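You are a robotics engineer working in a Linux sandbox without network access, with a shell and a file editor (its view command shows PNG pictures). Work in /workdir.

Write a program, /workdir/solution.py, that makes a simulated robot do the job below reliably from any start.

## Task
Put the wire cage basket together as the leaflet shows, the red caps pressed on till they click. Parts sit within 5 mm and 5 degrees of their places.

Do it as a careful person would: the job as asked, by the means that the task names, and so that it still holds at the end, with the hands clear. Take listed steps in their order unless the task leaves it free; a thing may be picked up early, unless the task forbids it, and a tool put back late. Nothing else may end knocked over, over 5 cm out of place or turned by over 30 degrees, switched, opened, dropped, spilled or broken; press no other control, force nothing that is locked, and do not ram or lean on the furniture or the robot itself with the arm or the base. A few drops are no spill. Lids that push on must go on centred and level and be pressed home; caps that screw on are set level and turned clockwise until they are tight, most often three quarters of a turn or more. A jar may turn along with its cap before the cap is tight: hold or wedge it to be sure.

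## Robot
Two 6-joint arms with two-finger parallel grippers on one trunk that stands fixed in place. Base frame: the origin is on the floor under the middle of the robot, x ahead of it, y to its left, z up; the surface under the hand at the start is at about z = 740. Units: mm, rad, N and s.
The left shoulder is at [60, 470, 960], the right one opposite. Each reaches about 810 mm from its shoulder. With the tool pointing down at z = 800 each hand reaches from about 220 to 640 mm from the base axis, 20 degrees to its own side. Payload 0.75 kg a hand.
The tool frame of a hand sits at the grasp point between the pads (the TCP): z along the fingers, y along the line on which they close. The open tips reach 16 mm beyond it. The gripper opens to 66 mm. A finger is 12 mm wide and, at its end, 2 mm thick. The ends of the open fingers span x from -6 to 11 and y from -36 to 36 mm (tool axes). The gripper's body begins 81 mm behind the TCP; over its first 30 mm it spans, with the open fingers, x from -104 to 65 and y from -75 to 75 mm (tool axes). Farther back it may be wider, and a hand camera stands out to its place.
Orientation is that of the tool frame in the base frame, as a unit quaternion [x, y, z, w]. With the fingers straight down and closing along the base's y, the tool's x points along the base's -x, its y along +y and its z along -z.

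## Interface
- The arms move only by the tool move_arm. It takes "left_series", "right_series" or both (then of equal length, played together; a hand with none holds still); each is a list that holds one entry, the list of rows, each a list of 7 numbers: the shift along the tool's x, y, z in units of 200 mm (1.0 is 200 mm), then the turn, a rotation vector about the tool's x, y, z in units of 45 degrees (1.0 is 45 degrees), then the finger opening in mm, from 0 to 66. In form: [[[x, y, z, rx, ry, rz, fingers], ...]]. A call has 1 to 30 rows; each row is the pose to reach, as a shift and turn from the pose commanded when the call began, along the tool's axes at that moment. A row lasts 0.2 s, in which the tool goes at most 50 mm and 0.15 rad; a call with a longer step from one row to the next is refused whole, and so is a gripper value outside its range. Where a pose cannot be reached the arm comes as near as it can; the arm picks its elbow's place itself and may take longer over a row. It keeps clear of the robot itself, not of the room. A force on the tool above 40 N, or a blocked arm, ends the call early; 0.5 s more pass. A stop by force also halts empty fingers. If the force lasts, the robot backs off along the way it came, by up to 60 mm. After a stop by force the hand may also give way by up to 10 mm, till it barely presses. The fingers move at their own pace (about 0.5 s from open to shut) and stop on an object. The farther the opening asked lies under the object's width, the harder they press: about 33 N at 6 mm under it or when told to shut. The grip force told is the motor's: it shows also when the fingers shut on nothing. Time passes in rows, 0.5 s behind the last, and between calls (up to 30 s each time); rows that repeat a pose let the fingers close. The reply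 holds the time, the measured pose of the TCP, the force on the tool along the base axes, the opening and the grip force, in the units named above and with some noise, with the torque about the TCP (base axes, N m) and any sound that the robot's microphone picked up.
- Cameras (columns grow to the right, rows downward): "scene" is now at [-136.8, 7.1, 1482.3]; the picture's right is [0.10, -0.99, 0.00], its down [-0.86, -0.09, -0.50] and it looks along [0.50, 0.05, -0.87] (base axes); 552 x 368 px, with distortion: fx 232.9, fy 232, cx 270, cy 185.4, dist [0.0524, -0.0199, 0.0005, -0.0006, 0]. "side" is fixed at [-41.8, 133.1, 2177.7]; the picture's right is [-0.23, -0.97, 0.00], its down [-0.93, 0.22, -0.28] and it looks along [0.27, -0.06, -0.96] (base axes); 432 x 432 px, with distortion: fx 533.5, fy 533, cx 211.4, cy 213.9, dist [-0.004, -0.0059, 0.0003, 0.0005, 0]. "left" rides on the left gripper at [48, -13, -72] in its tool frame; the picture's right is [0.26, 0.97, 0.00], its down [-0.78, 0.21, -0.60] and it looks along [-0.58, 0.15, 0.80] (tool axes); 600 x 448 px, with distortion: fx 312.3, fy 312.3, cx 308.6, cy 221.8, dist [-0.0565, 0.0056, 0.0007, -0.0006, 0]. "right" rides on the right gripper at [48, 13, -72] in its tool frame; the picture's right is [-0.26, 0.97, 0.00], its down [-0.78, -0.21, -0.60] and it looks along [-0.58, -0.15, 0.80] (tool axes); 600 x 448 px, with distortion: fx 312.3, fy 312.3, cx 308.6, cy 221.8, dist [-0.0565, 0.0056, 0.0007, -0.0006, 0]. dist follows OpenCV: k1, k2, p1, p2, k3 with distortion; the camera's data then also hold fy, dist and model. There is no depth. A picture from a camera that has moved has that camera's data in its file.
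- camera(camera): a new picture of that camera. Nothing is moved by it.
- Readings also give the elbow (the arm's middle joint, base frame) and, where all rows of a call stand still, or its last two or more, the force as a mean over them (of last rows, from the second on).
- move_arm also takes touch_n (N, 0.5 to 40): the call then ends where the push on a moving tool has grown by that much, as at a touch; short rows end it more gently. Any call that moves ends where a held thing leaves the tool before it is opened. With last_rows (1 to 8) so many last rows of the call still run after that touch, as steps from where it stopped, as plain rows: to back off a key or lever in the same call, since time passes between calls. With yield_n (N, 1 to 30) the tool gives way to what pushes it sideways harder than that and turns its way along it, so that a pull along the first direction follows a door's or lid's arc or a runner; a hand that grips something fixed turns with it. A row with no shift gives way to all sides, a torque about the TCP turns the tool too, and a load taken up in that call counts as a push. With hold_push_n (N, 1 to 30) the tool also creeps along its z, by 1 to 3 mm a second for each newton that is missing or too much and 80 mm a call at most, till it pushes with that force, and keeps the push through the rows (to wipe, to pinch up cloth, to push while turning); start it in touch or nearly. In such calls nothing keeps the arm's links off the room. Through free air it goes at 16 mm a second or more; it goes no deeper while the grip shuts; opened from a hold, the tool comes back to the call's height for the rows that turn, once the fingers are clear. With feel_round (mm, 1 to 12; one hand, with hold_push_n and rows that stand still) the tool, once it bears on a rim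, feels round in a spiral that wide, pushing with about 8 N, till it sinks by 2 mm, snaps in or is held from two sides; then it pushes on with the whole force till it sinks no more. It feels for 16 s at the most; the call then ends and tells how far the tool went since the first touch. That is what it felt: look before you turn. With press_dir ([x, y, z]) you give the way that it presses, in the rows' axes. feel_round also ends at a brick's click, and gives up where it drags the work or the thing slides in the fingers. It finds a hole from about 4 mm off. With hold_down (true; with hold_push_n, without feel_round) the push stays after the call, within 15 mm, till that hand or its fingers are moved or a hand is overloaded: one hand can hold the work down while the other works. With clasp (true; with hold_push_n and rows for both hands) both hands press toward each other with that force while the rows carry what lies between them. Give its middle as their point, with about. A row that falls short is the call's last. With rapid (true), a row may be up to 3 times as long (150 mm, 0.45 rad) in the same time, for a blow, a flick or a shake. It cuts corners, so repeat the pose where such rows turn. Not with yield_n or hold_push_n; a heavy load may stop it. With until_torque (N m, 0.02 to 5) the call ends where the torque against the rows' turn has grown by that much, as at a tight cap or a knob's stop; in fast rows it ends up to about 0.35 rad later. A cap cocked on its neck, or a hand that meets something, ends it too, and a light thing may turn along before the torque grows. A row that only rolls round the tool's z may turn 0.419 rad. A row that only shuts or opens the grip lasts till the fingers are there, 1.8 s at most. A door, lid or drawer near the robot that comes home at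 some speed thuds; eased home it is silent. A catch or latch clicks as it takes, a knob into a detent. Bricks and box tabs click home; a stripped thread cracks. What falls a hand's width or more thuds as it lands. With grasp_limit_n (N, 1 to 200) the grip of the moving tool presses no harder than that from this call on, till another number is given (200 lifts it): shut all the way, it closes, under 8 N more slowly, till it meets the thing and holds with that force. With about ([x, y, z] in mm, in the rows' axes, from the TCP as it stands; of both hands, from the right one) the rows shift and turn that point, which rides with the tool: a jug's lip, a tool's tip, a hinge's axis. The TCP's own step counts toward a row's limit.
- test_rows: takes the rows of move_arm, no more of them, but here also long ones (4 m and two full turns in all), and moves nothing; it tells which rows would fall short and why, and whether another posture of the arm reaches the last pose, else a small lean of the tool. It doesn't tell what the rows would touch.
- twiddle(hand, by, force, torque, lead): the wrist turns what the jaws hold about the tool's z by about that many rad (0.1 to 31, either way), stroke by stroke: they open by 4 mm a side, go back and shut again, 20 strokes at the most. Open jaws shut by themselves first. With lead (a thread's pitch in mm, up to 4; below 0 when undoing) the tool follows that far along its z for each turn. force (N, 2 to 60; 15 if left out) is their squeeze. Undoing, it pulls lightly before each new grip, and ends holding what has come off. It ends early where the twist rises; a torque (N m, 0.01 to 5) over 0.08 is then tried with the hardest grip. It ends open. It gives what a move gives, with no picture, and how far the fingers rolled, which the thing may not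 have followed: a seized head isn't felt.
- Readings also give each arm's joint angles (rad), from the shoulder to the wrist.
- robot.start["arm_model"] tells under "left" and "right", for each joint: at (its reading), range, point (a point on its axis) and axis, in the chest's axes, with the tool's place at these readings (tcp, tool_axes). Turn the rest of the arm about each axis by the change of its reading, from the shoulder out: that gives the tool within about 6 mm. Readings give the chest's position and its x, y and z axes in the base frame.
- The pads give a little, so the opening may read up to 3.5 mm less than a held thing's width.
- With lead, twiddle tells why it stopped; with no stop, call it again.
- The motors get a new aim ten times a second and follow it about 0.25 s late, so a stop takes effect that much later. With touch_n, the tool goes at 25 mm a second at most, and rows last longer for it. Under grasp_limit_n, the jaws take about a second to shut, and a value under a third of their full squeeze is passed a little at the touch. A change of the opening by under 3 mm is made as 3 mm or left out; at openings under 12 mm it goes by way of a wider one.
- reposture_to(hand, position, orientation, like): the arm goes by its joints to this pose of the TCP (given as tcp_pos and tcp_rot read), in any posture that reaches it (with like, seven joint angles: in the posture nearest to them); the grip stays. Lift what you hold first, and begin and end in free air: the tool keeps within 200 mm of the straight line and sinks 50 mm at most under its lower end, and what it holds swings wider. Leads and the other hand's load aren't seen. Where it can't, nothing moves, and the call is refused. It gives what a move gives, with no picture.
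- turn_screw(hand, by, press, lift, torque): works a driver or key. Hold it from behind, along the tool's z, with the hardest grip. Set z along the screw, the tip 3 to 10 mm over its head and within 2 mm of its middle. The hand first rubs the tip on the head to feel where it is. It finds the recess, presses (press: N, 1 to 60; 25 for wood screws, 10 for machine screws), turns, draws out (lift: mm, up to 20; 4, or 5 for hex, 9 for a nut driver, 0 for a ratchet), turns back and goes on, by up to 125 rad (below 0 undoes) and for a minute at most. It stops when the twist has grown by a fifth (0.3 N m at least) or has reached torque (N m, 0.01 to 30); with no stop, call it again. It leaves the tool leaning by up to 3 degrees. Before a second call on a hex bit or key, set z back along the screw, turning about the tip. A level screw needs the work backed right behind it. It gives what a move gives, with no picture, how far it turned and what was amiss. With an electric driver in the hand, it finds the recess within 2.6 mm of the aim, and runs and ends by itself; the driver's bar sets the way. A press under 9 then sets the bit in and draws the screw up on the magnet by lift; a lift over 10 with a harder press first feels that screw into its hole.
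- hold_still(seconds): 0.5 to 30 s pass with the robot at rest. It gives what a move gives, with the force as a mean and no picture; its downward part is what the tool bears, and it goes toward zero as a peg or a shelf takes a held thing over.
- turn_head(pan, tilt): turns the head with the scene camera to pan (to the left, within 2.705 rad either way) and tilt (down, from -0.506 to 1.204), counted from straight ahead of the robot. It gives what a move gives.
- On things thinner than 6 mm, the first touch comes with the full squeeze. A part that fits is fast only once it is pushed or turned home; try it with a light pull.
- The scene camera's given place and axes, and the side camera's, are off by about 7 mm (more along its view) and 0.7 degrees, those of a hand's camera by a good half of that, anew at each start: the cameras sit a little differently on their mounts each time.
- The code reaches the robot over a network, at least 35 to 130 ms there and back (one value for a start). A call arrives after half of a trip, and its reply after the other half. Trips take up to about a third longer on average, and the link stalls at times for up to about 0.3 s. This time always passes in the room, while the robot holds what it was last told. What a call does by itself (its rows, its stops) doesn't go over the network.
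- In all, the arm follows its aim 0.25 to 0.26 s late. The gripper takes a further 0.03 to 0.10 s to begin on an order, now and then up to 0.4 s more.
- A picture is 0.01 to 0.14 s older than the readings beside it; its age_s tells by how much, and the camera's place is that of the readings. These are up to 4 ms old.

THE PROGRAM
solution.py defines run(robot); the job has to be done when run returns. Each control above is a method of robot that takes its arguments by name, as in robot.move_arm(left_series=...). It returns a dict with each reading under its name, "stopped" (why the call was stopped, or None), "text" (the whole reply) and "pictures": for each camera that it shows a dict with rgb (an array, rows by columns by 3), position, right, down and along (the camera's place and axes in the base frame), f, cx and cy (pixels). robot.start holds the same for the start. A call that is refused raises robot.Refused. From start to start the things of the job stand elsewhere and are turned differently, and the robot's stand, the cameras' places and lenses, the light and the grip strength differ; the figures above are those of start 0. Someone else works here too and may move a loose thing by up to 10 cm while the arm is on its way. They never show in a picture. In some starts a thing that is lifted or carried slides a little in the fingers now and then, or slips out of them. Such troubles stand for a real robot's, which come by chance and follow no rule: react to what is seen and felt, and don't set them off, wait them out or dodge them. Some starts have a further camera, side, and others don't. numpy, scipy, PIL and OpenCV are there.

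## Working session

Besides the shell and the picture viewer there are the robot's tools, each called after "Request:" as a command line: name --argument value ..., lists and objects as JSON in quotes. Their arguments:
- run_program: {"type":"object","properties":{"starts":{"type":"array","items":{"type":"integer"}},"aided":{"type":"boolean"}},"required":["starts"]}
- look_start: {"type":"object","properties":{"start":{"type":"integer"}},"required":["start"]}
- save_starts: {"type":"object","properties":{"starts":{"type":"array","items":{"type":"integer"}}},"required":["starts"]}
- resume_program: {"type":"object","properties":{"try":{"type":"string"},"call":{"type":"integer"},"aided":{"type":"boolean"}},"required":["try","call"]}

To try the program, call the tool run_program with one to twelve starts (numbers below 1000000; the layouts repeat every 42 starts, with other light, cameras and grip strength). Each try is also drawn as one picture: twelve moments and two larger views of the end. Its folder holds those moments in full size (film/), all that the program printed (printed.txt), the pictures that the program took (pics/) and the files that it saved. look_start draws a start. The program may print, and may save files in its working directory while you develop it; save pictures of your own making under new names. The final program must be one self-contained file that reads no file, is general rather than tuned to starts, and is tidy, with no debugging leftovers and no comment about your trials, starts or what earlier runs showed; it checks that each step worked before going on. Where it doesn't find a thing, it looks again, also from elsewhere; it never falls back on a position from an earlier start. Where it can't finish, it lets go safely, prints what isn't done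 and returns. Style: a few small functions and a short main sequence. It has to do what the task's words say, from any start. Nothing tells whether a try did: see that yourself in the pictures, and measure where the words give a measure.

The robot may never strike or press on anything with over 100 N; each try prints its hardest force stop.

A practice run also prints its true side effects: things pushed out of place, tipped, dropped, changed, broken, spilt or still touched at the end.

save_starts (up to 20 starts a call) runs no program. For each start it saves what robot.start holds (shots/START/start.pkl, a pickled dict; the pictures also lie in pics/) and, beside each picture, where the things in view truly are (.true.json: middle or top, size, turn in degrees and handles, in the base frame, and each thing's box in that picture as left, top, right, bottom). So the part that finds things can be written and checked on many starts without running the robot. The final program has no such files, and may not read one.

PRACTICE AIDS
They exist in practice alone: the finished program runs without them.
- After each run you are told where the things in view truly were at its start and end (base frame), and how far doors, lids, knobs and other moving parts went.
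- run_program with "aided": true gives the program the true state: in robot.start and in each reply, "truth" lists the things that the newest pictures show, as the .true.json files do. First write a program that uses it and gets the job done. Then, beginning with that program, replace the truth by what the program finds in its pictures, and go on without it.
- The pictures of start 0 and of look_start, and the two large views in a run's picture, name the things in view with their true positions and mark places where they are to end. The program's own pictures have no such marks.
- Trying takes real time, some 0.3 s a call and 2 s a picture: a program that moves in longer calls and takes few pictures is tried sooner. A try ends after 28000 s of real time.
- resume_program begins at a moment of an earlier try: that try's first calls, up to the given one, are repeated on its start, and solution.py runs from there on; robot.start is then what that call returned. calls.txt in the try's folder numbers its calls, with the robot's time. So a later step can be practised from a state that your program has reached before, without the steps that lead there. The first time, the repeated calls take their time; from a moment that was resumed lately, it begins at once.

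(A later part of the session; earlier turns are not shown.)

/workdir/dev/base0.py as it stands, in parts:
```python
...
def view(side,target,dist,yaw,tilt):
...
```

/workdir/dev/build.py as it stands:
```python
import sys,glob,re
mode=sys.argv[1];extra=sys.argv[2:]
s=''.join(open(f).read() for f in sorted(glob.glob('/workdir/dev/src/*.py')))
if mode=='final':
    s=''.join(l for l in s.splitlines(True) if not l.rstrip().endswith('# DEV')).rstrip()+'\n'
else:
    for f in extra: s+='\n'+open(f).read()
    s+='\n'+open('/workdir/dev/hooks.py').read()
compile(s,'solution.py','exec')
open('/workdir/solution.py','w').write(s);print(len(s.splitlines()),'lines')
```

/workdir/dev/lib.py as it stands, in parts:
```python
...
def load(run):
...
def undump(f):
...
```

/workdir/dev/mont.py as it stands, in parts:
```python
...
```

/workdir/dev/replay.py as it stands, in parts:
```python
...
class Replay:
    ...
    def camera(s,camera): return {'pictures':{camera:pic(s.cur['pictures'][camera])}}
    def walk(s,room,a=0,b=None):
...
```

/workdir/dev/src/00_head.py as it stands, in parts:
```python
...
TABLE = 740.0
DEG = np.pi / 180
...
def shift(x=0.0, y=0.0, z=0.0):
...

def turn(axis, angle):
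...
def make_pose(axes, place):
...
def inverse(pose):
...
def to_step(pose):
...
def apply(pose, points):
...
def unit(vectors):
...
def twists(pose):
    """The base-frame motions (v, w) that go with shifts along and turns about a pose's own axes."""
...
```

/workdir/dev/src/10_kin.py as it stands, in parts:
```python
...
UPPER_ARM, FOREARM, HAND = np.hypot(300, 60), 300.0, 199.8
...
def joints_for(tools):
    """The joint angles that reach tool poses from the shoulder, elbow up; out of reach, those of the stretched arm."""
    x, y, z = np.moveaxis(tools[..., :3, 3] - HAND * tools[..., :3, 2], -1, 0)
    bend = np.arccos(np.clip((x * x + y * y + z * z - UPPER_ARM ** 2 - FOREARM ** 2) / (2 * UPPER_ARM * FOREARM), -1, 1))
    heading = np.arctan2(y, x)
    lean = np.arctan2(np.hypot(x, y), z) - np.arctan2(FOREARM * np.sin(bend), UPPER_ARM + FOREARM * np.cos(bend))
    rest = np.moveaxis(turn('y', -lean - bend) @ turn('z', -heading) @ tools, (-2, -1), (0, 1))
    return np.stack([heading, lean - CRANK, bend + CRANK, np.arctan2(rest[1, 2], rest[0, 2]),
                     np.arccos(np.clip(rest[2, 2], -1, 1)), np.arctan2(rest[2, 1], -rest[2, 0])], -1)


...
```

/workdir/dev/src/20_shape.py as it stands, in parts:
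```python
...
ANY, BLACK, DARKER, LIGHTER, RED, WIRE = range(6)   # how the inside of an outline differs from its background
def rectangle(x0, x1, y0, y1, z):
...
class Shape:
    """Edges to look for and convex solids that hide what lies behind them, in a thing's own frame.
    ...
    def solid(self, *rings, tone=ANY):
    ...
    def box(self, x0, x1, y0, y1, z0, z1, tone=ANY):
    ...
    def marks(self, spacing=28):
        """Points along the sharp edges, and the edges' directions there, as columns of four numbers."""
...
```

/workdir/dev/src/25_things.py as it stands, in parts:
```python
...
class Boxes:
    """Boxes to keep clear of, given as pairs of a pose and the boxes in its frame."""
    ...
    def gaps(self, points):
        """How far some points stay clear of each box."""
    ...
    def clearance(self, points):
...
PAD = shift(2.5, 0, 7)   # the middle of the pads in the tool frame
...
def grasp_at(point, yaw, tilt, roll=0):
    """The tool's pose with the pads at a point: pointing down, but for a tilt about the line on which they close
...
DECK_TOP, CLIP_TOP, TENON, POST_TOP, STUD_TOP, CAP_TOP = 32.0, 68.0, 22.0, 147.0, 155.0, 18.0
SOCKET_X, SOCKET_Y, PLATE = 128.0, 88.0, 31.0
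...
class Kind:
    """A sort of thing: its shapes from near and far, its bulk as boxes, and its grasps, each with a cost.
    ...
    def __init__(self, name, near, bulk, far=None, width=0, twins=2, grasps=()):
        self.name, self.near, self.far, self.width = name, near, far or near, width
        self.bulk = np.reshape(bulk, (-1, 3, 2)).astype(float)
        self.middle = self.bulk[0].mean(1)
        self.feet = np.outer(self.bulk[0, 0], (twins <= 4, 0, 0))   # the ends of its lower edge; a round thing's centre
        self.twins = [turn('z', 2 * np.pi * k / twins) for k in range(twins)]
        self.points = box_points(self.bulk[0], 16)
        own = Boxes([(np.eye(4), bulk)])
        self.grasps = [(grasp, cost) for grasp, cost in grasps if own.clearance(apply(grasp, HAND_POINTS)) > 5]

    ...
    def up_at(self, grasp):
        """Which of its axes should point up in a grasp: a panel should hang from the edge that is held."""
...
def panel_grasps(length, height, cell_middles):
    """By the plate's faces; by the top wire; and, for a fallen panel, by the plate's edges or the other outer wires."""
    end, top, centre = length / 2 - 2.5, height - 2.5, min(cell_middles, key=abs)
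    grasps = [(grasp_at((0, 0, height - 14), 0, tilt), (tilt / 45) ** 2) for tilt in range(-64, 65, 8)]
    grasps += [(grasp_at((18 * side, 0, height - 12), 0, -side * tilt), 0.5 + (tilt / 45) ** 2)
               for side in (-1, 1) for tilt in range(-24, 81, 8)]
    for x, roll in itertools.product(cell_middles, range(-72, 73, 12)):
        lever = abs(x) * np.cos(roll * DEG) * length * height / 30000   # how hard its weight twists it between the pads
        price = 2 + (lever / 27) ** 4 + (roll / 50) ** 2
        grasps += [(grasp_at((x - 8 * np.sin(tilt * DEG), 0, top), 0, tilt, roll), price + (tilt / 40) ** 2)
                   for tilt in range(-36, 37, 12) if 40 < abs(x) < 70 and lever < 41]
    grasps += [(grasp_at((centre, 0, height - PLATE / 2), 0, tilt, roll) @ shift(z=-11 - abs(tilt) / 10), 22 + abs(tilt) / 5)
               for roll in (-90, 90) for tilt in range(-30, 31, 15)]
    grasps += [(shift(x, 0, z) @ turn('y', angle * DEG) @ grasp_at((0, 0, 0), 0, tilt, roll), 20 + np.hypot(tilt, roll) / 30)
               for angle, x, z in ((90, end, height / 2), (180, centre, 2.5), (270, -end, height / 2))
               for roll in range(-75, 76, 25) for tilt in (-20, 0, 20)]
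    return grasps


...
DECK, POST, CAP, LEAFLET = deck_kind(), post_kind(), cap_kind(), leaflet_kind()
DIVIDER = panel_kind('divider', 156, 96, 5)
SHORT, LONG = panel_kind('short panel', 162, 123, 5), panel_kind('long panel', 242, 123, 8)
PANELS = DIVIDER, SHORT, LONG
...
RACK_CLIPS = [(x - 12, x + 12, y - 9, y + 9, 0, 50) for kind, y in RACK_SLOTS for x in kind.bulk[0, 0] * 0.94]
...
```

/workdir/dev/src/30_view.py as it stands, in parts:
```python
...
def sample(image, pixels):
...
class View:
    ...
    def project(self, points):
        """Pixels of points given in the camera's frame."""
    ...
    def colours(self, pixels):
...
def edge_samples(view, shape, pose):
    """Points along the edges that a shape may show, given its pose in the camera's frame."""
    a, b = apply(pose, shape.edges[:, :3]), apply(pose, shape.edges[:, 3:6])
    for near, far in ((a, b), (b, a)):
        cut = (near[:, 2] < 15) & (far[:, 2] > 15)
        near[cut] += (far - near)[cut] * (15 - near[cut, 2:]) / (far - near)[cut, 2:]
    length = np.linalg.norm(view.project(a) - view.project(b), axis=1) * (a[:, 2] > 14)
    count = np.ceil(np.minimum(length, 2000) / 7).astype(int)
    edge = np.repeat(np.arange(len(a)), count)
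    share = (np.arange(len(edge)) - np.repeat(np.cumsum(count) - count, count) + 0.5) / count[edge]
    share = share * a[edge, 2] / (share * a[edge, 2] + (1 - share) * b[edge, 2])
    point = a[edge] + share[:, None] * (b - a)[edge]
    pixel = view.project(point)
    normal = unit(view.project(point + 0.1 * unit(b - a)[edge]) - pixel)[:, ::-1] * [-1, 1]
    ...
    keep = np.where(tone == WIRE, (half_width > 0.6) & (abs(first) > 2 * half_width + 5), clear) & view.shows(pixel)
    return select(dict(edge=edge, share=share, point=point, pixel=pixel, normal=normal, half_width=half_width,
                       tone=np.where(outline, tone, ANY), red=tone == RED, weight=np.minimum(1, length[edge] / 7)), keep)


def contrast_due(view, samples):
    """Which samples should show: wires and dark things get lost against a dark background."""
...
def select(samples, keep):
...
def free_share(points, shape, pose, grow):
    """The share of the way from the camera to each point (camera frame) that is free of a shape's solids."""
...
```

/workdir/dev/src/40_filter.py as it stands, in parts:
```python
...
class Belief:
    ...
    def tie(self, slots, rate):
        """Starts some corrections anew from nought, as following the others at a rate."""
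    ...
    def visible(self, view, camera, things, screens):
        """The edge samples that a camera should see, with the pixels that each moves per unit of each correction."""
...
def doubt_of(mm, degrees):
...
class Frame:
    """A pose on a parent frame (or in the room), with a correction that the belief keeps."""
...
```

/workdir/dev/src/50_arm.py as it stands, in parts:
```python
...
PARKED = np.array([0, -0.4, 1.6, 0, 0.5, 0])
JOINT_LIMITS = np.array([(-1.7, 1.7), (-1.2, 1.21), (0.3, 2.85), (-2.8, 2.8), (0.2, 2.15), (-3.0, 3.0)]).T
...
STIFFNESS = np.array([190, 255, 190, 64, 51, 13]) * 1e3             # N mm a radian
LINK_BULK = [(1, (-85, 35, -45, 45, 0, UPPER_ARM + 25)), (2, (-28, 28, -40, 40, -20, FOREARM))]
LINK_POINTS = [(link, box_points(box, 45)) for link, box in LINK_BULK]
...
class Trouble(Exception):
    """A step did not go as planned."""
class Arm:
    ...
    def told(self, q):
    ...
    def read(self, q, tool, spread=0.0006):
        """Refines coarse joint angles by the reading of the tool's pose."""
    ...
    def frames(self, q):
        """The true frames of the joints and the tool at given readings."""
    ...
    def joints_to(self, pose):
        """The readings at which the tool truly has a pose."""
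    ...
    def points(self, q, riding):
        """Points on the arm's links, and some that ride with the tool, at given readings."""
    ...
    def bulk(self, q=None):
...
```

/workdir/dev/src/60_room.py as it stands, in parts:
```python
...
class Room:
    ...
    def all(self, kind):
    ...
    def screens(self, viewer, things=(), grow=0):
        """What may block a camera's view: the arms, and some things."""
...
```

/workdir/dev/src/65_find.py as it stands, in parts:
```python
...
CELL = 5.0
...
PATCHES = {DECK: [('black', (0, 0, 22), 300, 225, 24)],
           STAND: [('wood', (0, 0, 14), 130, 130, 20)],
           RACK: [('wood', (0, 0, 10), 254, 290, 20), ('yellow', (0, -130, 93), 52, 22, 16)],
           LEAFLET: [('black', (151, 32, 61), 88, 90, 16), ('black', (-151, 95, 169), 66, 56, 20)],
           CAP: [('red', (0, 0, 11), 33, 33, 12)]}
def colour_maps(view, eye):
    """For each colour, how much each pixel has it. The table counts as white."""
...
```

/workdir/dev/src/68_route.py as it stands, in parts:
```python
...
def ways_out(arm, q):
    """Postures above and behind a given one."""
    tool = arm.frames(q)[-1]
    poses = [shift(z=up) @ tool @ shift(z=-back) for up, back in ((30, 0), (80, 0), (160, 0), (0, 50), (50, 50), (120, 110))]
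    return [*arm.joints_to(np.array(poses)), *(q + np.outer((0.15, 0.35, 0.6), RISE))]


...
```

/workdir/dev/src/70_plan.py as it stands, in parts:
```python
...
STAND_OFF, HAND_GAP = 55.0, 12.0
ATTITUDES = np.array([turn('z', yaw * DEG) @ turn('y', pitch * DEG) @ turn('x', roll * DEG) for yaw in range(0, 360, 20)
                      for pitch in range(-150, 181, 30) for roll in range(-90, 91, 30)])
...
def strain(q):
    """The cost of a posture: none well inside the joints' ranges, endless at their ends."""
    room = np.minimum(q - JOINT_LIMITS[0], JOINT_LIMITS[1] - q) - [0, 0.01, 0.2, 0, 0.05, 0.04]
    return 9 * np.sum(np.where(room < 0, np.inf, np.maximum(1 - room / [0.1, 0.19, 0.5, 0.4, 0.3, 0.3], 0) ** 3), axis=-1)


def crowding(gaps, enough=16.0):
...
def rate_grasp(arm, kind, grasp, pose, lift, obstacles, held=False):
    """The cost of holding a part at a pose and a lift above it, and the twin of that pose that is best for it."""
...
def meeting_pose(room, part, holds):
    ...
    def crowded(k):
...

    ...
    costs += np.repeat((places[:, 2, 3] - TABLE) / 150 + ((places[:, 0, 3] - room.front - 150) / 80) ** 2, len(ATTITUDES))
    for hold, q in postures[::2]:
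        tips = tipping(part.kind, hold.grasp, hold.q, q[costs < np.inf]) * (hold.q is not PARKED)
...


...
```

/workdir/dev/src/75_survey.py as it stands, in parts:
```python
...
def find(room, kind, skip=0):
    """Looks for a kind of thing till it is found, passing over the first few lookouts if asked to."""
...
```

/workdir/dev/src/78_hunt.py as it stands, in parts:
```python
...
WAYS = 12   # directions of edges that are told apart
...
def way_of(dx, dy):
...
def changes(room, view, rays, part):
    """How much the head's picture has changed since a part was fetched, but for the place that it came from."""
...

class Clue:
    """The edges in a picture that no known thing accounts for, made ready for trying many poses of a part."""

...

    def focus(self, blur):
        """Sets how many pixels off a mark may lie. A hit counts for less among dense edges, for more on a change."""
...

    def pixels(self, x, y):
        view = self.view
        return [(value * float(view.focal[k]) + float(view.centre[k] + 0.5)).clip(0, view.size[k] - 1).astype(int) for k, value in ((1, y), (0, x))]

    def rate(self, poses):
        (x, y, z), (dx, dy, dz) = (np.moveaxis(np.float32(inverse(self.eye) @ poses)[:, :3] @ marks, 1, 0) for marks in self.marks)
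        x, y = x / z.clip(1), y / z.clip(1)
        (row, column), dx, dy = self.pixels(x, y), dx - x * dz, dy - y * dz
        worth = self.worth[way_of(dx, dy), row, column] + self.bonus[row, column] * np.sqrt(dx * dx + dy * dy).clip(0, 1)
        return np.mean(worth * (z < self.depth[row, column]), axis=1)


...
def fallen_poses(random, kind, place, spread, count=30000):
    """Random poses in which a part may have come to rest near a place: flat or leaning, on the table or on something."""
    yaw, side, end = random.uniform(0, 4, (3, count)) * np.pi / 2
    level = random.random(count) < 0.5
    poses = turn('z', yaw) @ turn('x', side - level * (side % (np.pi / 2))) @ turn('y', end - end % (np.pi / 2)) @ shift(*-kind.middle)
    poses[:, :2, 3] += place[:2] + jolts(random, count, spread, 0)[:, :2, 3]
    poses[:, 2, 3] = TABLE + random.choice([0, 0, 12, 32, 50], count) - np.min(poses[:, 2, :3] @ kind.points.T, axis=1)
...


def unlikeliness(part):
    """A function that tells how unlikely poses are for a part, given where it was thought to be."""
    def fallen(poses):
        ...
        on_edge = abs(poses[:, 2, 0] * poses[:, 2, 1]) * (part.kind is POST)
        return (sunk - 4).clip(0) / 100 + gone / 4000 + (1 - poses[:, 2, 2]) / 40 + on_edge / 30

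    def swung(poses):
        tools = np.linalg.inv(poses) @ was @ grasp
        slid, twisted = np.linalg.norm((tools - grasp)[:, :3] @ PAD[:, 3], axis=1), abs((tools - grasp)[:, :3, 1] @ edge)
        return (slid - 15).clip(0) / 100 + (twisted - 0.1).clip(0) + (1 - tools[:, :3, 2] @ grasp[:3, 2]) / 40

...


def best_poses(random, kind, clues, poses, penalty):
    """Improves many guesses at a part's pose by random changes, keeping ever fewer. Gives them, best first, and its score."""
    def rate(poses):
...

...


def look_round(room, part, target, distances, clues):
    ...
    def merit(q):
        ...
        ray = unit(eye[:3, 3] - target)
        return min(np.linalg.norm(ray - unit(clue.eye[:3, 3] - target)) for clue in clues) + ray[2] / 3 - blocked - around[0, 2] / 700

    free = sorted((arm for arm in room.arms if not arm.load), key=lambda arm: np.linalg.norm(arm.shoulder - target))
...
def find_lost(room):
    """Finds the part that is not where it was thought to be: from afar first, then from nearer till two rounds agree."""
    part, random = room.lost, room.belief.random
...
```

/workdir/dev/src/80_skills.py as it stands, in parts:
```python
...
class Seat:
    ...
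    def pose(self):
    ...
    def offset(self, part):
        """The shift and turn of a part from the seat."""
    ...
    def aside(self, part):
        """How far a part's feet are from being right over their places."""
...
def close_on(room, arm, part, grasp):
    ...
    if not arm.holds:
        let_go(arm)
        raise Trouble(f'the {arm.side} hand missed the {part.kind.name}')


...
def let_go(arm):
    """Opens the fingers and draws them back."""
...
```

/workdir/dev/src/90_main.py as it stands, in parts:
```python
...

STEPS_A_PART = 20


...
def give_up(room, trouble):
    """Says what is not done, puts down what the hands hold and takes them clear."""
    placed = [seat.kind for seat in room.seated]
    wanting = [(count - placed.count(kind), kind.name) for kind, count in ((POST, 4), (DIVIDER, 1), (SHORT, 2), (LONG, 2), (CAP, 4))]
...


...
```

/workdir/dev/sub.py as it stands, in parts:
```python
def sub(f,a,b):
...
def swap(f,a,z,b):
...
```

```bash
cd /workdir/dev; export OMP_NUM_THREADS=1 OPENBLAS_NUM_THREADS=1; cat > h4.py <<'EOF'
"which richer grasps would reach a part with no plan"
import sys;A=sys.argv[1:];sys.argv=sys.argv[:1]
exec(open('/workdir/dev/h2.py').read())
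def rich(k):
    if k.name=='post':
        return [((z,t,r),grasp_at((0,0,z),r,t)) for z in (140,125,100,75,50,32) for t in range(0,181,10) for r in (0,-20,20,-35,35)]+[((z,-t,r),grasp_at((0,0,z),r,-t)) for z in (140,125,100,75,50,32) for t in range(10,171,10) for r in (0,-20,20,-35,35)]
    L,H=np.ptp(k.bulk[0],axis=1)[[0,2]];out=[]
    for name,angle,P in (('top',0,[(x,H-2.5) for x in np.arange(-L/2+17,L/2,30)]),('bot',180,[(x,2.5) for x in np.arange(-L/2+17,L/2,30)]),('end',90,[(L/2-2.5,z) for z in (H/6,H/2,H*5/6)])):
        out+=[((name,int(x),int(z),t,r),shift(x,0,z)@turn('y',angle*DEG)@grasp_at((0,0,0),w,t,r)) for x,z in P for t in (-50,-35,-20,0,20,35,50) for r in range(-90,91,15) for w in (0,180)[:1+(name=='end')]]
    return out
for c in A:
    (room,parts,puts),truth=undump('/workdir/runs/'+c+'.pkl');part=parts[0];k=part.kind
    for a in room.arms: a.q=PARKED
    obstacles=room.obstacles([part]);ok=[]
    if k.name!='cap':
      for arm in room.arms:
        for key,g in rich(k):
            cost,twin=rate_grasp(arm,k,g,part.pose,50,obstacles)
            if twin is not None: ok.append((round(float(cost)),arm.side[0],*key))
    print(c,k.name,apply(part.pose,k.middle),'up',part.pose[:3,2],'z',part.pose[2,:3],'deck',room.all(DECK)[0].pose[:2,3],len(ok),sorted(set(ok))[:8])
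EOF
timeout 550 python3 h4.py 023_start140/noplan0138 023_start148/noplan0388 026_start175/noplan0087 018_start5/noplan0160 018_start6/noplan0075 019_start33/noplan0489 019_start38/noplan0547 018_start15/noplan0978 020_start10/noplan0627 2>&1 | cut -c1-520
```

```text
023_start140/noplan0138 post [776.1  78.2 800.8] up [-0.2  0.9  0.3] z [0.5 0.8 0.3] deck [589.4  56.4] 0 []
023_start148/noplan0388 long panel [684.8 505.9 749.7] up [ 0.9 -0.5 -0.1] z [-0.  -1.  -0.1] deck [529.4 140.9] 4 [(4, 'l', 'end', 118, 20, 50, 90), (6, 'l', 'end', 118, 20, -35, -90), (6, 'l', 'end', 118, 20, 35, 90), (9, 'l', 'bot', -104, 2, 0, 60)]
026_start175/noplan0087 post [ 562.  -107.   755.6] up [1. 0. 0.] z [ 1. -0.  0.] deck [472.3  75.7] 0 []
018_start5/noplan0160 post [694.1  99.1 798.1] up [ 0.3  0.9 -0.2] z [-1.   0.  -0.2] deck [461.3  61.2] 0 []
018_start6/noplan0075 post [745.9 283.4 826.5] up [ 0.3  0.9 -0.3] z [ 0.3  0.9 -0.3] deck [456.9  76.3] 1 [(16, 'l', 140, 80, 20)]
019_start33/noplan0489 long panel [-35.1 446.9 830.4] up [-0.5 -0.8  0.3] z [-0.2 -0.9  0.3] deck [ 489. -110.] 52 [(1, 'l', 'end', 118, 102, -50, 15), (1, 'l', 'end', 118, 102, -50, 30), (1, 'l', 'end', 118, 102, -35, 15), (1, 'l', 'end', 118, 102, 35, -15), (1, 'l', 'end', 118, 102, 50, -30), (1, 'l', 'end', 118, 102, 50, -15), (1, 'l', 'top', -104, 120, 50, 15), (1, 'l', 'top', 106, 120, -50, -15)]
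019_start38/noplan0547 cap [ 760. -295.  749.] up [0. 0. 1.] z [0. 0. 1.] deck [499.3 -20.7] 0 []
018_start15/noplan0978 cap [ 371.4 -129.3  748. ] up [-0.   0.1 -1. ] z [-0.  -0.1 -1. ] deck [405.2  17.9] 0 []
020_start10/noplan0627 cap [ 755. -325.  749.] up [0. 0. 1.] z [0. 0. 1.] deck [593.7 -54.2] 0 []
```

```bash
cd /workdir/dev; grep -n '.\{121,\}' src/*.py | grep -v '# DEV$' | awk -F: '{print $1":"$2": "length($0)-length($1)-length($2)-2}' | tr '\n' ' '; python3 -m pyflakes ../solution.py 2>&1 | head; python3 - <<'EOF'
import re,ast
s=open('/workdir/solution.py').read();t=ast.parse(s)
names=[n.name for n in ast.walk(t) if isinstance(n,(ast.FunctionDef,ast.ClassDef))]+[x.id for n in t.body if isinstance(n,ast.Assign) for x in ast.walk(n) if isinstance(x,ast.Name) and isinstance(x.ctx,ast.Store)]
print([n for n in set(names) if len(re.findall(r'\b'+n+r'\b',s))<2])
EOF
```

```text
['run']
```

```bash
cd /workdir/dev; cp -r src old/src026b; cat sub.py; cat > /tmp/e1.py <<'EOF'
from sub import *
swap('78_hunt','class Clue:','    def focus(','''def picture_edges(shade):
    """Where a picture has edges, in one layer for each of their directions."""
    dx, dy = cv2.Sobel(shade, -1, 1, 0), cv2.Sobel(shade, -1, 0, 1)
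    edges = cv2.Canny(np.int16(dx), np.int16(dy), 12, 24, L2gradient=True) > 0
    return edges & (way_of(dy, -dx) == np.arange(WAYS)[:, None, None])


def free_depth(view, eye, rays, screens):
    """How far a camera sees along each ray before a screen is in the way."""
    coarse = 2000 * rays[2::4, 2::4]
    shares = [free_share(coarse.reshape(-1, 3), shape, inverse(eye) @ pose, grow) for shape, pose, grow in screens]
    depth = 2000 * np.min(shares, axis=0).reshape(coarse.shape[:2])
    return np.pad(cv2.resize(depth, view.size - 8, interpolation=cv2.INTER_NEAREST), 4)


class Clue:
    """The edges in a picture that no known thing accounts for, made ready for trying many poses of a part."""

    def __init__(self, room, view, camera, part):
        self.view, self.eye, self.marks = view, camera.pose, part.kind.far.marks()
        others = [thing for thing in room.things if thing is not part]
        grid = np.dstack(np.meshgrid(*map(np.arange, view.size)))
        rays = np.dstack([(grid - view.centre) / view.focal, np.ones(view.size[::-1])])
        shade = 30 * colour_maps(view, self.eye)['red'] if part.kind is CAP else view.image.mean(2) / view.grain
        shade = sample(shade, view.project(rays))
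        known = room.belief.visible(view, camera, others, room.screens(camera.parent))
        edges = maximum_filter(picture_edges(shade) & ~self.near(known), (3, 1, 1), mode='wrap')
        self.away = np.array([cv2.distanceTransform(np.uint8(~layer), cv2.DIST_L2, 3) for layer in edges])
        self.depth = free_depth(view, self.eye, rays, room.screens(camera.parent, others, -2))
        self.changed = changes(room, view, rays, part) if camera is room.head and part.parent.kind else 0 * shade

    def near(self, samples):
        """For each direction of edges, the pixels that are close to some edge samples."""
        marked, point, (nx, ny) = np.zeros((WAYS, *self.view.size[::-1]), bool), samples['point'], samples['normal'].T
        marked[(way_of(ny, -nx), *self.pixels(*(point[:, :2] / point[:, 2:]).T))] = True
        return maximum_filter(marked, (3, 7, 7), mode='wrap')

''')
sub('78_hunt','''        view = self.view
        return [(value * float(view.focal[k]) + float(view.centre[k] + 0.5)).clip(0, view.size[k] - 1).astype(int) for k, value in ((1, y), (0, x))]
''','''        (fx, fy), (cx, cy), (width, height) = self.view.focal.tolist(), self.view.centre.tolist(), self.view.size
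        return (y * fy + cy + 0.5).clip(0, height - 1).astype(int), (x * fx + cx + 0.5).clip(0, width - 1).astype(int)
''')
sub('78_hunt','''        (x, y, z), (dx, dy, dz) = (np.moveaxis(np.float32(inverse(self.eye) @ poses)[:, :3] @ marks, 1, 0) for marks in self.marks)
''','''        seen = np.float32(inverse(self.eye) @ poses)[:, :3]
        (x, y, z), (dx, dy, dz) = (np.moveaxis(seen @ marks, 1, 0) for marks in self.marks)
''')
sub('78_hunt','''        worth = self.worth[way_of(dx, dy), row, column] + self.bonus[row, column] * np.sqrt(dx * dx + dy * dy).clip(0, 1)
        return np.mean(worth * (z < self.depth[row, column]), axis=1)
''','''        bonus = self.bonus[row, column] * np.sqrt(dx * dx + dy * dy).clip(0, 1)
        return np.mean((self.worth[way_of(dx, dy), row, column] + bonus) * (z < self.depth[row, column]), axis=1)
''')
sub('78_hunt','''"""Random poses in which a part may have come to rest near a place: flat or leaning, on the table or on something."""''','''"""Random poses in which a part may have come to rest near a place: flat or leaning, on the table or higher."""''')
sub('78_hunt','''    level = random.random(count) < 0.5
    poses = turn('z', yaw) @ turn('x', side - level * (side % (np.pi / 2))) @ turn('y', end - end % (np.pi / 2)) @ shift(*-kind.middle)
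''','''    side -= (random.random(count) < 0.5) * (side % (np.pi / 2))
    poses = turn('z', yaw) @ turn('x', side) @ turn('y', end - end % (np.pi / 2)) @ shift(*-kind.middle)
''')
sub('78_hunt','(1 - poses[:, 2, 2]) / 40 + on_edge','(1 - poses[:, 2, 2].clip(0)) / 40 + on_edge')
sub('78_hunt','''        slid, twisted = np.linalg.norm((tools - grasp)[:, :3] @ PAD[:, 3], axis=1), abs((tools - grasp)[:, :3, 1] @ edge)
''','''        slid = np.linalg.norm((tools - grasp)[:, :3] @ PAD[:, 3], axis=1)
        twisted = abs((tools - grasp)[:, :3, 1] @ edge)
''')
sub('78_hunt','''"""Improves many guesses at a part's pose by random changes, keeping ever fewer. Gives them, best first, and its score."""''','''"""Improves many guesses at a part's pose at random, keeping ever fewer. Gives them, best first, and its score."""''')
sub('78_hunt','''        return min(np.linalg.norm(ray - unit(clue.eye[:3, 3] - target)) for clue in clues) + ray[2] / 3 - blocked - around[0, 2] / 700
''','''        novelty = min(np.linalg.norm(ray - unit(clue.eye[:3, 3] - target)) for clue in clues)
        return novelty + ray[2] / 3 - blocked - around[0, 2] / 700
''')
sub('78_hunt','''"""Finds the part that is not where it was thought to be: from afar first, then from nearer till two rounds agree."""''','''"""Finds the part that is not where it was thought to be: from afar, then from nearer till two rounds agree."""''')
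sub('10_kin','''"""The joint angles that reach tool poses from the shoulder, elbow up; out of reach, those of the stretched arm."""''','''"""The joint angles that reach tool poses from the shoulder, elbow up; out of reach, the stretched arm's."""''')
sub('10_kin','''    bend = np.arccos(np.clip((x * x + y * y + z * z - UPPER_ARM ** 2 - FOREARM ** 2) / (2 * UPPER_ARM * FOREARM), -1, 1))
    heading = np.arctan2(y, x)
''','''    stretch = (x * x + y * y + z * z - UPPER_ARM ** 2 - FOREARM ** 2) / (2 * UPPER_ARM * FOREARM)
    heading, bend = np.arctan2(y, x), np.arccos(np.clip(stretch, -1, 1))
''')
sub('25_things','''        self.feet = np.outer(self.bulk[0, 0], (twins <= 4, 0, 0))   # the ends of its lower edge; a round thing's centre''','''        self.feet = np.outer(self.bulk[0, 0], (twins <= 4, 0, 0))   # its lower edge's ends; a round thing's centre''')
EOF
PYTHONPATH=. python3 /tmp/e1.py;  grep -n '.\{121,\}' src/*.py | grep -v '# DEV$'
```

```text
def sub(f,a,b):
    f='/workdir/dev/'+('src/' if f[0].isdigit() else '')+f
    s=open(f).read();assert s.count(a)==1,(f,a,s.count(a));open(f,'w').write(s.replace(a,b))
def swap(f,a,z,b):
    "replace from a up to (not including) z; z=None: to the end"
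    f='/workdir/dev/'+('src/' if f[0].isdigit() else '')+f
    s=open(f).read();i=s.index(a);j=s.index(z,i+1) if z else len(s);open(f,'w').write(s[:i]+b+s[j:])
src/10_kin.py:21:    bend = np.arccos(np.clip((x * x + y * y + z * z - UPPER_ARM ** 2 - FOREARM ** 2) / (2 * UPPER_ARM * FOREARM), -1, 1))
src/25_things.py:60:    knuckle = [[(x, y, z) for x, z in ((11, -31), (22, -36), (26, -43), (28, -52), (25, -80), (11, -80))] for y in (4, 29)]
src/25_things.py:132:        near.solid(*(rectangle(w, 14, w, 14, z) * [sx, sy, 1] for w, z in ((3.65, TENON), (3.65, 140), (6.1, POST_TOP))))
src/25_things.py:150:    grasps += [(grasp_at((centre, 0, height - PLATE / 2), 0, tilt, roll) @ shift(z=-11 - abs(tilt) / 10), 22 + abs(tilt) / 5)
src/25_things.py:152:    grasps += [(shift(x, 0, z) @ turn('y', angle * DEG) @ grasp_at((0, 0, 0), 0, tilt, roll), 20 + np.hypot(tilt, roll) / 30)
src/25_things.py:191:RACK = Kind('panel rack', Shape().box(-127, 127, -145, 145, 0, 12, DARKER), [(-127, 127, -145, 145, 0, 12)] + RACK_CLIPS, twins=1)
src/30_view.py:61:                       tone=np.where(outline, tone, ANY), red=tone == RED, weight=np.minimum(1, length[edge] / 7)), keep)
src/30_view.py:66:    sides = samples['pixel'][:, None] + (samples['half_width'][:, None, None] + 3) * samples['normal'][:, None] * [[-1], [1]]
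src/30_view.py:112:    slope, red_inside = np.gradient(colours, axis=1), np.roll(7.4 - 10 * colours[..., 1] / (colours[..., 0] + 1), 3, axis=1)
src/30_view.py:119:                         [grey / 2, grey * 1.5, -grey * 1.5, slope @ np.float32([-0.9, 0.6, 0.6]), np.sqrt(rise * fall) / 1.5],
src/40_filter.py:74:        seen = np.bincount(samples['thing'], samples['weight'] * np.maximum(fit, contrast_due(view, samples)), len(things))
src/40_filter.py:92:            best = np.argsort(0.5 * np.sum(guesses ** 2, 1) - fit @ samples['vote'])[:count if width > 4 else len(fit) // 3 + 2]
src/40_filter.py:134:        self.belief.tie(self.slots, twists(inverse(self.pose)) @ (0 * self.belief.cov[:6] if motion is None else motion))
src/50_arm.py:9:SAG = np.array([0, 4.4, 2.9, 9, 4.4, 0]) * 1e-5           # a joint rests so far beyond its command, per mm of the hand's lever,
src/50_arm.py:37:        self.camera = Frame(self.belief, self, inverse(self.told(self.q)) @ self.lens.told, doubt_of((3.5, 3.5, 6), 0.4))
src/50_arm.py:45:        self.read(q, make_pose(Rotation.from_quat(reply[self.side + '_tcp_rot']).as_matrix(), reply[self.side + '_tcp_pos']))
src/50_arm.py:152:        steps = [np.linalg.norm(to_step(inverse(a) @ b).reshape(2, 3), axis=1) / (42, 0.125) for a, b in zip(tools, tools[1:])]
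src/60_room.py:77:        """Moves a frame by the one of some guesses (a motion and its doubt) that fits a picture best; the first is favoured."""
src/60_room.py:101:        fixed = [(0, 2000, -2000, 2000, 0, TABLE), (self.wall, 2000, -2000, 2000, 0, 2000), (-900, 185, -900, 900, 0, 835)]
src/65_find.py:43:    reach = int(max(np.hypot(*np.abs(middle[:2]) + np.array(size) / 2 + rim) for _, middle, *size, rim in PATCHES[kind]) / CELL)
src/68_route.py:12:    poses = [shift(z=up) @ tool @ shift(z=-back) for up, back in ((30, 0), (80, 0), (160, 0), (0, 50), (50, 50), (120, 110))]
src/68_route.py:39:        return [obstacles.clearance(arm.points(q, riding)), min(hazards.clearance(apply(pose, load.kind.points)), upright)]
src/70_plan.py:14:    return 9 * np.sum(np.where(room < 0, np.inf, np.maximum(1 - room / [0.1, 0.19, 0.5, 0.4, 0.3, 0.3], 0) ** 3), axis=-1)
src/70_plan.py:74:        apart = [Boxes(postures[a][0].arm.bulk(postures[a][1][k])[:2]).clearance(clouds[b]) for a, b in ((0, 2), (2, 0))]
src/70_plan.py:78:    places = np.array([shift(room.front + x, y, TABLE + z) for x in (30, 90, 150) for y in (-70, 70) for z in (160, 220, 280, 340)])
src/70_plan.py:80:    postures = [(hold, hold.arm.joints_to(poses @ hold.grasp @ shift(z=-back))) for hold in holds for back in (0, STAND_OFF)]
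src/70_plan.py:82:    costs += (15 if part.kind in PANELS else 2) * (1 - poses[:, 2, :3] @ part.kind.up_at(holds[0].grasp) + abs(poses[:, 2, 1]) / 4)
src/70_plan.py:83:    costs += np.repeat((places[:, 2, 3] - TABLE) / 150 + ((places[:, 0, 3] - room.front - 150) / 80) ** 2, len(ATTITUDES))
src/78_hunt.py:30:        rays = np.dstack([(np.dstack(np.meshgrid(*map(np.arange, view.size))) - view.centre) / view.focal, np.ones(view.size[::-1])])
src/78_hunt.py:35:        edges = (cv2.Canny(np.int16(dx), np.int16(dy), 12, 24, L2gradient=True) > 0) & (way_of(dy, -dx) == np.arange(WAYS)[:, None, None])
src/78_hunt.py:37:        known[(way_of(*(samples['normal'][:, ::-1] * [1, -1]).T), *self.pixels(*(samples['point'][:, :2] / samples['point'][:, 2:]).T))] = True
src/78_hunt.py:39:        self.away = np.array([cv2.distanceTransform(np.uint8(~layer), cv2.DIST_L2, 3) for layer in maximum_filter(edges, (3, 1, 1), mode='wrap')])
src/78_hunt.py:43:        self.depth = np.pad(cv2.resize(depth.reshape(coarse.shape[:2]), view.size - 8, interpolation=cv2.INTER_NEAREST), 4)
src/78_hunt.py:53:        return [(value * float(view.focal[k]) + float(view.centre[k] + 0.5)).clip(0, view.size[k] - 1).astype(int) for k, value in ((1, y), (0, x))]
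src/78_hunt.py:56:        (x, y, z), (dx, dy, dz) = (np.moveaxis(np.float32(inverse(self.eye) @ poses)[:, :3] @ marks, 1, 0) for marks in self.marks)
src/78_hunt.py:59:        worth = self.worth[way_of(dx, dy), row, column] + self.bonus[row, column] * np.sqrt(dx * dx + dy * dy).clip(0, 1)
src/78_hunt.py:72:    """Random poses in which a part may have come to rest near a place: flat or leaning, on the table or on something."""
src/78_hunt.py:75:    poses = turn('z', yaw) @ turn('x', side - level * (side % (np.pi / 2))) @ turn('y', end - end % (np.pi / 2)) @ shift(*-kind.middle)
src/78_hunt.py:91:        slid, twisted = np.linalg.norm((tools - grasp)[:, :3] @ PAD[:, 3], axis=1), abs((tools - grasp)[:, :3, 1] @ edge)
src/78_hunt.py:101:    """Improves many guesses at a part's pose by random changes, keeping ever fewer. Gives them, best first, and its score."""
src/78_hunt.py:128:        return min(np.linalg.norm(ray - unit(clue.eye[:3, 3] - target)) for clue in clues) + ray[2] / 3 - blocked - around[0, 2] / 700
src/78_hunt.py:145:    """Finds the part that is not where it was thought to be: from afar first, then from nearer till two rounds agree."""
src/80_skills.py:239:        if seat.aside(part) > 6 or np.any(abs(seat.offset(part)) > doubt_of((6, 6, max(height + 4, seat.depth * 0.6)), 6)):
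src/90_main.py:31:        return [cap for cap in parts if cap.parent] or [find(room, CAP, setbacks % 4) for _ in range(4 - len(room.all(CAP)))]
src/90_main.py:131:    wanting = [(count - placed.count(kind), kind.name) for kind, count in ((POST, 4), (DIVIDER, 1), (SHORT, 2), (LONG, 2), (CAP, 4))]
src/90_main.py:132:    print(f'Stopped, since {trouble}. Not in place:', ', '.join(f'{count} x {name}' for count, name in wanting if count) or 'nothing')Traceback (most recent call last):
  File "/tmp/e1.py", line 2, in <module>
    swap('78_hunt','class Clue:','    def focus(','''def picture_edges(shade):
    ~~~~^^^^^^^^^^^^^^^^^^^^^^^^^^^^^^^^^^^^^^^^^^^^^^^^^^^^^^^^^^^^^^^^^^^^^^
        """Where a picture has edges, in one layer for each of their directions."""
        ^^^^^^^^^^^^^^^^^^^^^^^^^^^^^^^^^^^^^^^^^^^^^^^^^^^^^^^^^^^^^^^^^^^^^^^^^^^
    ...<34 lines>...
    
    
    ''')
    ^^^^
  File "/workdir/dev/sub.py", line 7, in swap
    s=open(f).read();i=s.index(a);j=s.index(z,i+1) if z else len(s);open(f,'w').write(s[:i]+b+s[j:])
      ~~~~^^^
FileNotFoundError: [Errno 2] No such file or directory: '/workdir/dev/src/78_hunt'
```

```bash
cd /workdir/dev; sed -i "s|else '')+f$|else '')+f+('' if '.' in f else '.py')|" sub.py; cat > /tmp/e2.py <<'EOF'
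from sub import *
sub('25_things','''    knuckle = [[(x, y, z) for x, z in ((11, -31), (22, -36), (26, -43), (28, -52), (25, -80), (11, -80))] for y in (4, 29)]
''','''    profile = (11, -31), (22, -36), (26, -43), (28, -52), (25, -80), (11, -80)
    knuckle = [[(x, y, z) for x, z in profile] for y in (4, 29)]
''')
sub('25_things','''        near.solid(*(rectangle(w, 14, w, 14, z) * [sx, sy, 1] for w, z in ((3.65, TENON), (3.65, 140), (6.1, POST_TOP))))
''','''        rib = (3.65, TENON), (3.65, 140), (6.1, POST_TOP)
        near.solid(*(rectangle(w, 14, w, 14, z) * [sx, sy, 1] for w, z in rib))
''')
swap('25_things','''    grasps += [(grasp_at((centre, 0, height - PLATE / 2)''','''    return grasps''','''    for roll, tilt in itertools.product((-90, 90), range(-30, 31, 15)):
        across = grasp_at((centre, 0, height - PLATE / 2), 0, tilt, roll)
        grasps.append((across @ shift(z=-11 - abs(tilt) / 10), 22 + abs(tilt) / 5))
    wires = [(180, centre, 2.5, 20)] + [(90 * side, end * side, height * k / 6, 20 + 4 * abs(k - 3))
                                        for side in (1, -1) for k in (1, 3, 5)]
    for (angle, x, z, price), roll, tilt in itertools.product(wires, range(-78, 79, 26), (-25, 0, 25)):
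        outward = shift(x, 0, z) @ turn('y', angle * DEG)
        grasps.append((outward @ grasp_at((0, 0, 0), 0, tilt, roll), price + np.hypot(tilt, roll) / 30))
''')
sub('25_things','''RACK = Kind('panel rack', Shape().box(-127, 127, -145, 145, 0, 12, DARKER), [(-127, 127, -145, 145, 0, 12)] + RACK_CLIPS, twins=1)
''','''RACK_BOARD = -127, 127, -145, 145, 0, 12
RACK = Kind('panel rack', Shape().box(*RACK_BOARD, DARKER), [RACK_BOARD] + RACK_CLIPS, twins=1)
''')
sub('30_view','''    return select(dict(edge=edge, share=share, point=point, pixel=pixel, normal=normal, half_width=half_width,
                       tone=np.where(outline, tone, ANY), red=tone == RED, weight=np.minimum(1, length[edge] / 7)), keep)
''','''    return select(dict(edge=edge, point=point, pixel=pixel, normal=normal, half_width=half_width, red=tone == RED,
                       tone=np.where(outline, tone, ANY), weight=np.minimum(1, length[edge] / 7)), keep)
''')
sub('30_view','''    sides = samples['pixel'][:, None] + (samples['half_width'][:, None, None] + 3) * samples['normal'][:, None] * [[-1], [1]]
''','''    outward = (samples['half_width'][:, None] + 3) * samples['normal']
    sides = samples['pixel'][:, None] + outward[:, None] * [[-1], [1]]
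''')
sub('30_view','''    slope, red_inside = np.gradient(colours, axis=1), np.roll(7.4 - 10 * colours[..., 1] / (colours[..., 0] + 1), 3, axis=1)
    grey, tone = slope.mean(2), samples['tone'][:, None]
''','''    red_inside = np.roll(7.4 - 10 * colours[..., 1] / (colours[..., 0] + 1), 3, axis=1)
    slope, tone = np.gradient(colours, axis=1), samples['tone'][:, None]
    grey, less_red = slope.mean(2), slope @ np.float32([-0.9, 0.6, 0.6])
''')
sub('30_view','''-grey * 1.5, slope @ np.float32([-0.9, 0.6, 0.6]), np''','''-grey * 1.5, less_red, np''')
sub('40_filter','''        seen = np.bincount(samples['thing'], samples['weight'] * np.maximum(fit, contrast_due(view, samples)), len(things))
        found = np.bincount(samples['thing'], samples['weight'] * fit, len(things))
''','''        due = np.maximum(fit, contrast_due(view, samples))
        seen, found = (np.bincount(samples['thing'], samples['weight'] * each, len(things)) for each in (due, fit))
''')
sub('40_filter','''            best = np.argsort(0.5 * np.sum(guesses ** 2, 1) - fit @ samples['vote'])[:count if width > 4 else len(fit) // 3 + 2]
''','''            costs = 0.5 * np.sum(guesses ** 2, 1) - fit @ samples['vote']
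            best = np.argsort(costs)[:count if width > 4 else len(fit) // 3 + 2]
''')
sub('40_filter','''        self.belief.tie(self.slots, twists(inverse(self.pose)) @ (0 * self.belief.cov[:6] if motion is None else motion))
''','''        motion = np.zeros((6, len(self.belief.mean))) if motion is None else motion
        self.belief.tie(self.slots, twists(inverse(self.pose)) @ motion)
''')
swap('50_arm','SAG = ','LINK_BULK','''# A joint rests beyond its command by SAG for each mm of the hand's lever, and short of it, in the way that it last
# went, by FRICTION and the share DRAG of its sag.
SAG = np.array([0, 4.4, 2.9, 9, 4.4, 0]) * 1e-5
FRICTION = np.array([2.2, 5.5, 6.5, 2, 2.1, 1.5]) * 1e-3
DRAG = np.array([0, 0.44, 0, 0, 0, 0])
STIFFNESS = np.array([190, 255, 190, 64, 51, 13]) * 1e3   # N mm a radian
''')
sub('50_arm','''        self.camera = Frame(self.belief, self, inverse(self.told(self.q)) @ self.lens.told, doubt_of((3.5, 3.5, 6), 0.4))
''','''        mount = inverse(self.told(self.q)) @ self.lens.told
        self.camera = Frame(self.belief, self, mount, doubt_of((3.5, 3.5, 6), 0.4))
''')
sub('50_arm','''        self.read(q, make_pose(Rotation.from_quat(reply[self.side + '_tcp_rot']).as_matrix(), reply[self.side + '_tcp_pos']))
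''','''        axes = Rotation.from_quat(reply[self.side + '_tcp_rot']).as_matrix()
        self.read(q, make_pose(axes, reply[self.side + '_tcp_pos']))
''')
sub('50_arm','''        steps = [np.linalg.norm(to_step(inverse(a) @ b).reshape(2, 3), axis=1) / (42, 0.125) for a, b in zip(tools, tools[1:])]
''','''        steps = [to_step(inverse(a) @ b).reshape(2, 3) for a, b in zip(tools, tools[1:])]
        steps = np.linalg.norm(steps, axis=2) / (42, 0.125)
''')
sub('60_room','''"""Moves a frame by the one of some guesses (a motion and its doubt) that fits a picture best; the first is favoured."""''','''"""Moves a frame by the guess (a motion and its doubt) that fits a picture best; the first is favoured."""''')
sub('60_room','''        fixed = [(0, 2000, -2000, 2000, 0, TABLE), (self.wall, 2000, -2000, 2000, 0, 2000), (-900, 185, -900, 900, 0, 835)]
''','''        fixed = [(0, 2000, -2000, 2000, 0, TABLE), (self.wall, 2000, -2000, 2000, 0, 2000),
                 (-900, 185, -900, 900, 0, 835)]
''')
sub('65_find','''    reach = int(max(np.hypot(*np.abs(middle[:2]) + np.array(size) / 2 + rim) for _, middle, *size, rim in PATCHES[kind]) / CELL)
''','''    corners = [np.abs(middle[:2]) + np.array(size) / 2 + rim for _, middle, *size, rim in PATCHES[kind]]
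    reach = int(np.linalg.norm(corners, axis=1).max() / CELL)
''')
sub('68_route','''    tool = arm.frames(q)[-1]
    poses = [shift(z=up) @ tool @ shift(z=-back) for up, back in ((30, 0), (80, 0), (160, 0), (0, 50), (50, 50), (120, 110))]
''','''    tool, steps = arm.frames(q)[-1], ((30, 0), (80, 0), (160, 0), (0, 50), (50, 50), (120, 110))
    poses = [shift(z=up) @ tool @ shift(z=-back) for up, back in steps]
''')
sub('68_route','''        return [obstacles.clearance(arm.points(q, riding)), min(hazards.clearance(apply(pose, load.kind.points)), upright)]
''','''        safe = min(hazards.clearance(apply(pose, load.kind.points)), upright)
        return [obstacles.clearance(arm.points(q, riding)), safe]
''')
sub('70_plan','''    room = np.minimum(q - JOINT_LIMITS[0], JOINT_LIMITS[1] - q) - [0, 0.01, 0.2, 0, 0.05, 0.04]
    return 9 * np.sum(np.where(room < 0, np.inf, np.maximum(1 - room / [0.1, 0.19, 0.5, 0.4, 0.3, 0.3], 0) ** 3), axis=-1)
''','''    spare = np.minimum(q - JOINT_LIMITS[0], JOINT_LIMITS[1] - q) - [0, 0.01, 0.2, 0, 0.05, 0.04]
    nearness = np.maximum(1 - spare / [0.1, 0.19, 0.5, 0.4, 0.3, 0.3], 0)
    return 9 * np.sum(np.where(spare < 0, np.inf, nearness ** 3), axis=-1)
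''')
swap('70_plan','''        apart = [Boxes(postures''','''    for hold, q in postures[::2]:''','''        links = [Boxes(hold.arm.bulk(q[k])[:2]) for hold, q in postures[::2]]
        apart = [links[0].clearance(clouds[2]), links[1].clearance(clouds[0])]
        return crowding(np.r_[apart, obstacles.gaps(np.r_[(*clouds, apply(poses[k], kind.points))])] - 20, 20)

    kind, obstacles = part.kind, room.obstacles([part])
    spots = np.array(list(itertools.product((30, 90, 150), (-70, 70), (160, 220, 280, 340))))
    places = np.array([shift(room.front + x, y, TABLE + z) for x, y, z in spots])
    poses = (places[:, None] @ ATTITUDES @ shift(*-kind.middle)).reshape(-1, 4, 4)
    postures = [(hold, hold.arm.joints_to(poses @ hold.grasp @ shift(z=-back)))
                for hold in holds for back in (0, STAND_OFF)]
    lean = 1 - poses[:, 2, :3] @ kind.up_at(holds[0].grasp) + abs(poses[:, 2, 1]) / 4
    costs = sum(strain(q) / 2 + abs(q[:, 3]) / 10 + abs(q - hold.q).sum(1) / 12 for hold, q in postures)
    costs += (15 if kind in PANELS else 2) * lean
    costs += np.repeat(spots[:, 2] / 150 + ((spots[:, 0] - 150) / 80) ** 2, len(ATTITUDES))
''')
sub('80_skills','''        if seat.aside(part) > 6 or np.any(abs(seat.offset(part)) > doubt_of((6, 6, max(height + 4, seat.depth * 0.6)), 6)):
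''','''        allowed = doubt_of((6, 6, max(height + 4, seat.depth * 0.6)), 6)
        if seat.aside(part) > 6 or np.any(abs(seat.offset(part)) > allowed):
''')
sub('80_skills','''        let_go(arm)
        raise Trouble(f'the {arm.side} hand missed''','''        let_go(arm)
        room.lost = part if part.kind is not CAP and part.parent and part.parent.kind in (DECK, None) else None
        raise Trouble(f'the {arm.side} hand missed''')
sub('90_main','''        return [cap for cap in parts if cap.parent] or [find(room, CAP, setbacks % 4) for _ in range(4 - len(room.all(CAP)))]
''','''        known = [cap for cap in parts if cap.parent]
        return known or [find(room, CAP, setbacks % 4) for _ in range(4 - len(room.all(CAP)))]
''')
swap('90_main','''    placed = [seat.kind''','''    for arm in room.arms:
        try:''','''    wanting = collections.Counter(PART_COUNTS) - collections.Counter(seat.kind for seat in room.seated)
    listing = ', '.join(f'{count} x {kind.name}' for kind, count in wanting.items())
    print(f'Stopped, since {trouble}. Not in place: {listing or "nothing"}.')
''')
sub('90_main','''STEPS_A_PART = 20
''','''PART_COUNTS = {POST: 4, DIVIDER: 1, SHORT: 2, LONG: 2, CAP: 4}
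STEPS_A_PART = 20
''')
EOF
PYTHONPATH=. python3 /tmp/e1.py && PYTHONPATH=. python3 /tmp/e2.py;  grep -n '.\{121,\}' src/*.py | grep -v '# DEV$'; grep -n "'share'" src/*.py hooks.py lib.py; python3 build.py final
```

```text
1978 lines
```

```bash
cd /workdir/dev; export OMP_NUM_THREADS=1 OPENBLAS_NUM_THREADS=1; (timeout 560 python3 dry.py 0 36 14 40 41 2>&1 | tail -8) & (ls ../runs/026_start177/clue* | head -3; timeout 560 python3 h2.py pass 1 HARD 2>&1 | cut -c1-200); wait
```

```text
../runs/026_start177/clue0091.pkl
../runs/026_start177/clue0093.pkl
../runs/026_start177/clue0095.pkl
5:137 post d5 89/90 d5 88/90 s18 | [81, 12, 28, 41, -2, 0, 1]
19:391 long  d49 71/90 d59 133/90 s27 | [80, 17, 14, 14, 20, 35, 34]
140:106 post d2 110/109 d3 108/109 s22 | [73, 7, 31, 20, 22, 16, 22]
160:271 divid d3 88/90 d3 88/90 s24 | [46, 28, 33, 23, 40, 19, 0]
  File "/workdir/dev/dry.py", line 43, in <module>
    room,deck=setup(n);survey=lambda r:deck;KIND=DECK;get_ready(room)
              ~~~~~^^^
  File "/workdir/dev/dry.py", line 27, in setup
    room=fake_room(n%100);deck=room.all(DECK)[0];room.rows=0;z=doubt_of(.1,.1)
  File "<string>", line 13, in fake_room
  File "<string>", line 5, in __init__
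FileNotFoundError: [Errno 2] No such file or directory: '/workdir/shots/40/start.pkl'
```

```bash
cd /workdir/dev; export OMP_NUM_THREADS=1 OPENBLAS_NUM_THREADS=1; python3 - <<'EOF'
s=open('src/78_hunt.py').read();i=s.index('def unlikeliness');j=s.index('def best_poses')
open('/tmp/oldprior.py','w').write(s[i:j].replace('poses[:, 2, 2].clip(0)','poses[:, 2, 2]'))
EOF
grep -h "FOUND divider" ../runs/026_start177/log.txt | head -3 | cut -c1-150; ls ../runs/026_start177/clue02[3-6]* | tr '\n' ' '
(timeout 560 python3 dry.py 0 36 14 2>&1 | tail -8) & (timeout 560 python3 h2.py pass 4 019_start19:391 2>&1 | cut -c1-200;timeout 560 python3 h2.py /tmp/oldprior.py 4 019_start19:391 2>&1 | cut -c1-200); wait
```

```text
[280 563s] FOUND divider [-0.1 -0.3  0.9] est-true [-2.9 -1.5 -1.2] yaw 164.0 tilt 160
[288 588s] FOUND divider [-0.1 -0.3  0.9] est-true [-1.9 -0.7 -1.3] yaw 164.0 tilt 160
19:391 long  d49 71/90 d59 133/90 s27 | d42 71/90 d59 134/90 s26 | d43 61/90 d7 89/90 s26 | d24 75/90 d57 134/90 s26 | [80, 18, 10, 17, 17, 35, 33]
19:391 long  d41 70/90 d7 89/90 s26 | d48 70/90 d106 43/90 s26 | d44 49/90 d8 90/90 s26 | d41 71/90 d64 135/90 s26 | [77, 22, 13, 18, 21, 40, 33]
0  p7H p0(t5) p0 p0(t6)(t7) d0 s0 s7H l6w l1 c8 c37R c4 c7 c10 | 750s cpu89
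36  p19H p1 p15^H p0 d4/36 s2 s8H l11H l4w c12 c37R c5 c8 c9 | 799s cpu71
14  p5^ p8H p0 p7H d3 s14H s1 l11w l4w c10 c40R c4 c11 c13 | 741s cpu63ls: cannot access '../runs/026_start177/clue02[3-6]*': No such file or directory
```

```bash
cd /workdir/dev; export OMP_NUM_THREADS=1 OPENBLAS_NUM_THREADS=1; f=$(ls ../runs/026_start177/clue027* | head -1); k=$(echo $f | sed 's/.*clue0*//;s/.pkl//'); timeout 500 python3 h2.py pass 3 026_start177:$k 2>&1 | cut -c1-200
```

```text
177:272 divid d3 20/160 d2 160/160 s38 | d4 19/160 d2 160/160 s38 | d3 19/160 d3 160/160 s38 | [83, 20, 41, 29, 35, 47, 39]
```

```bash
cd /workdir/dev; cp -r src old/src027; python3 build.py dev
```

```text
2072 lines
```

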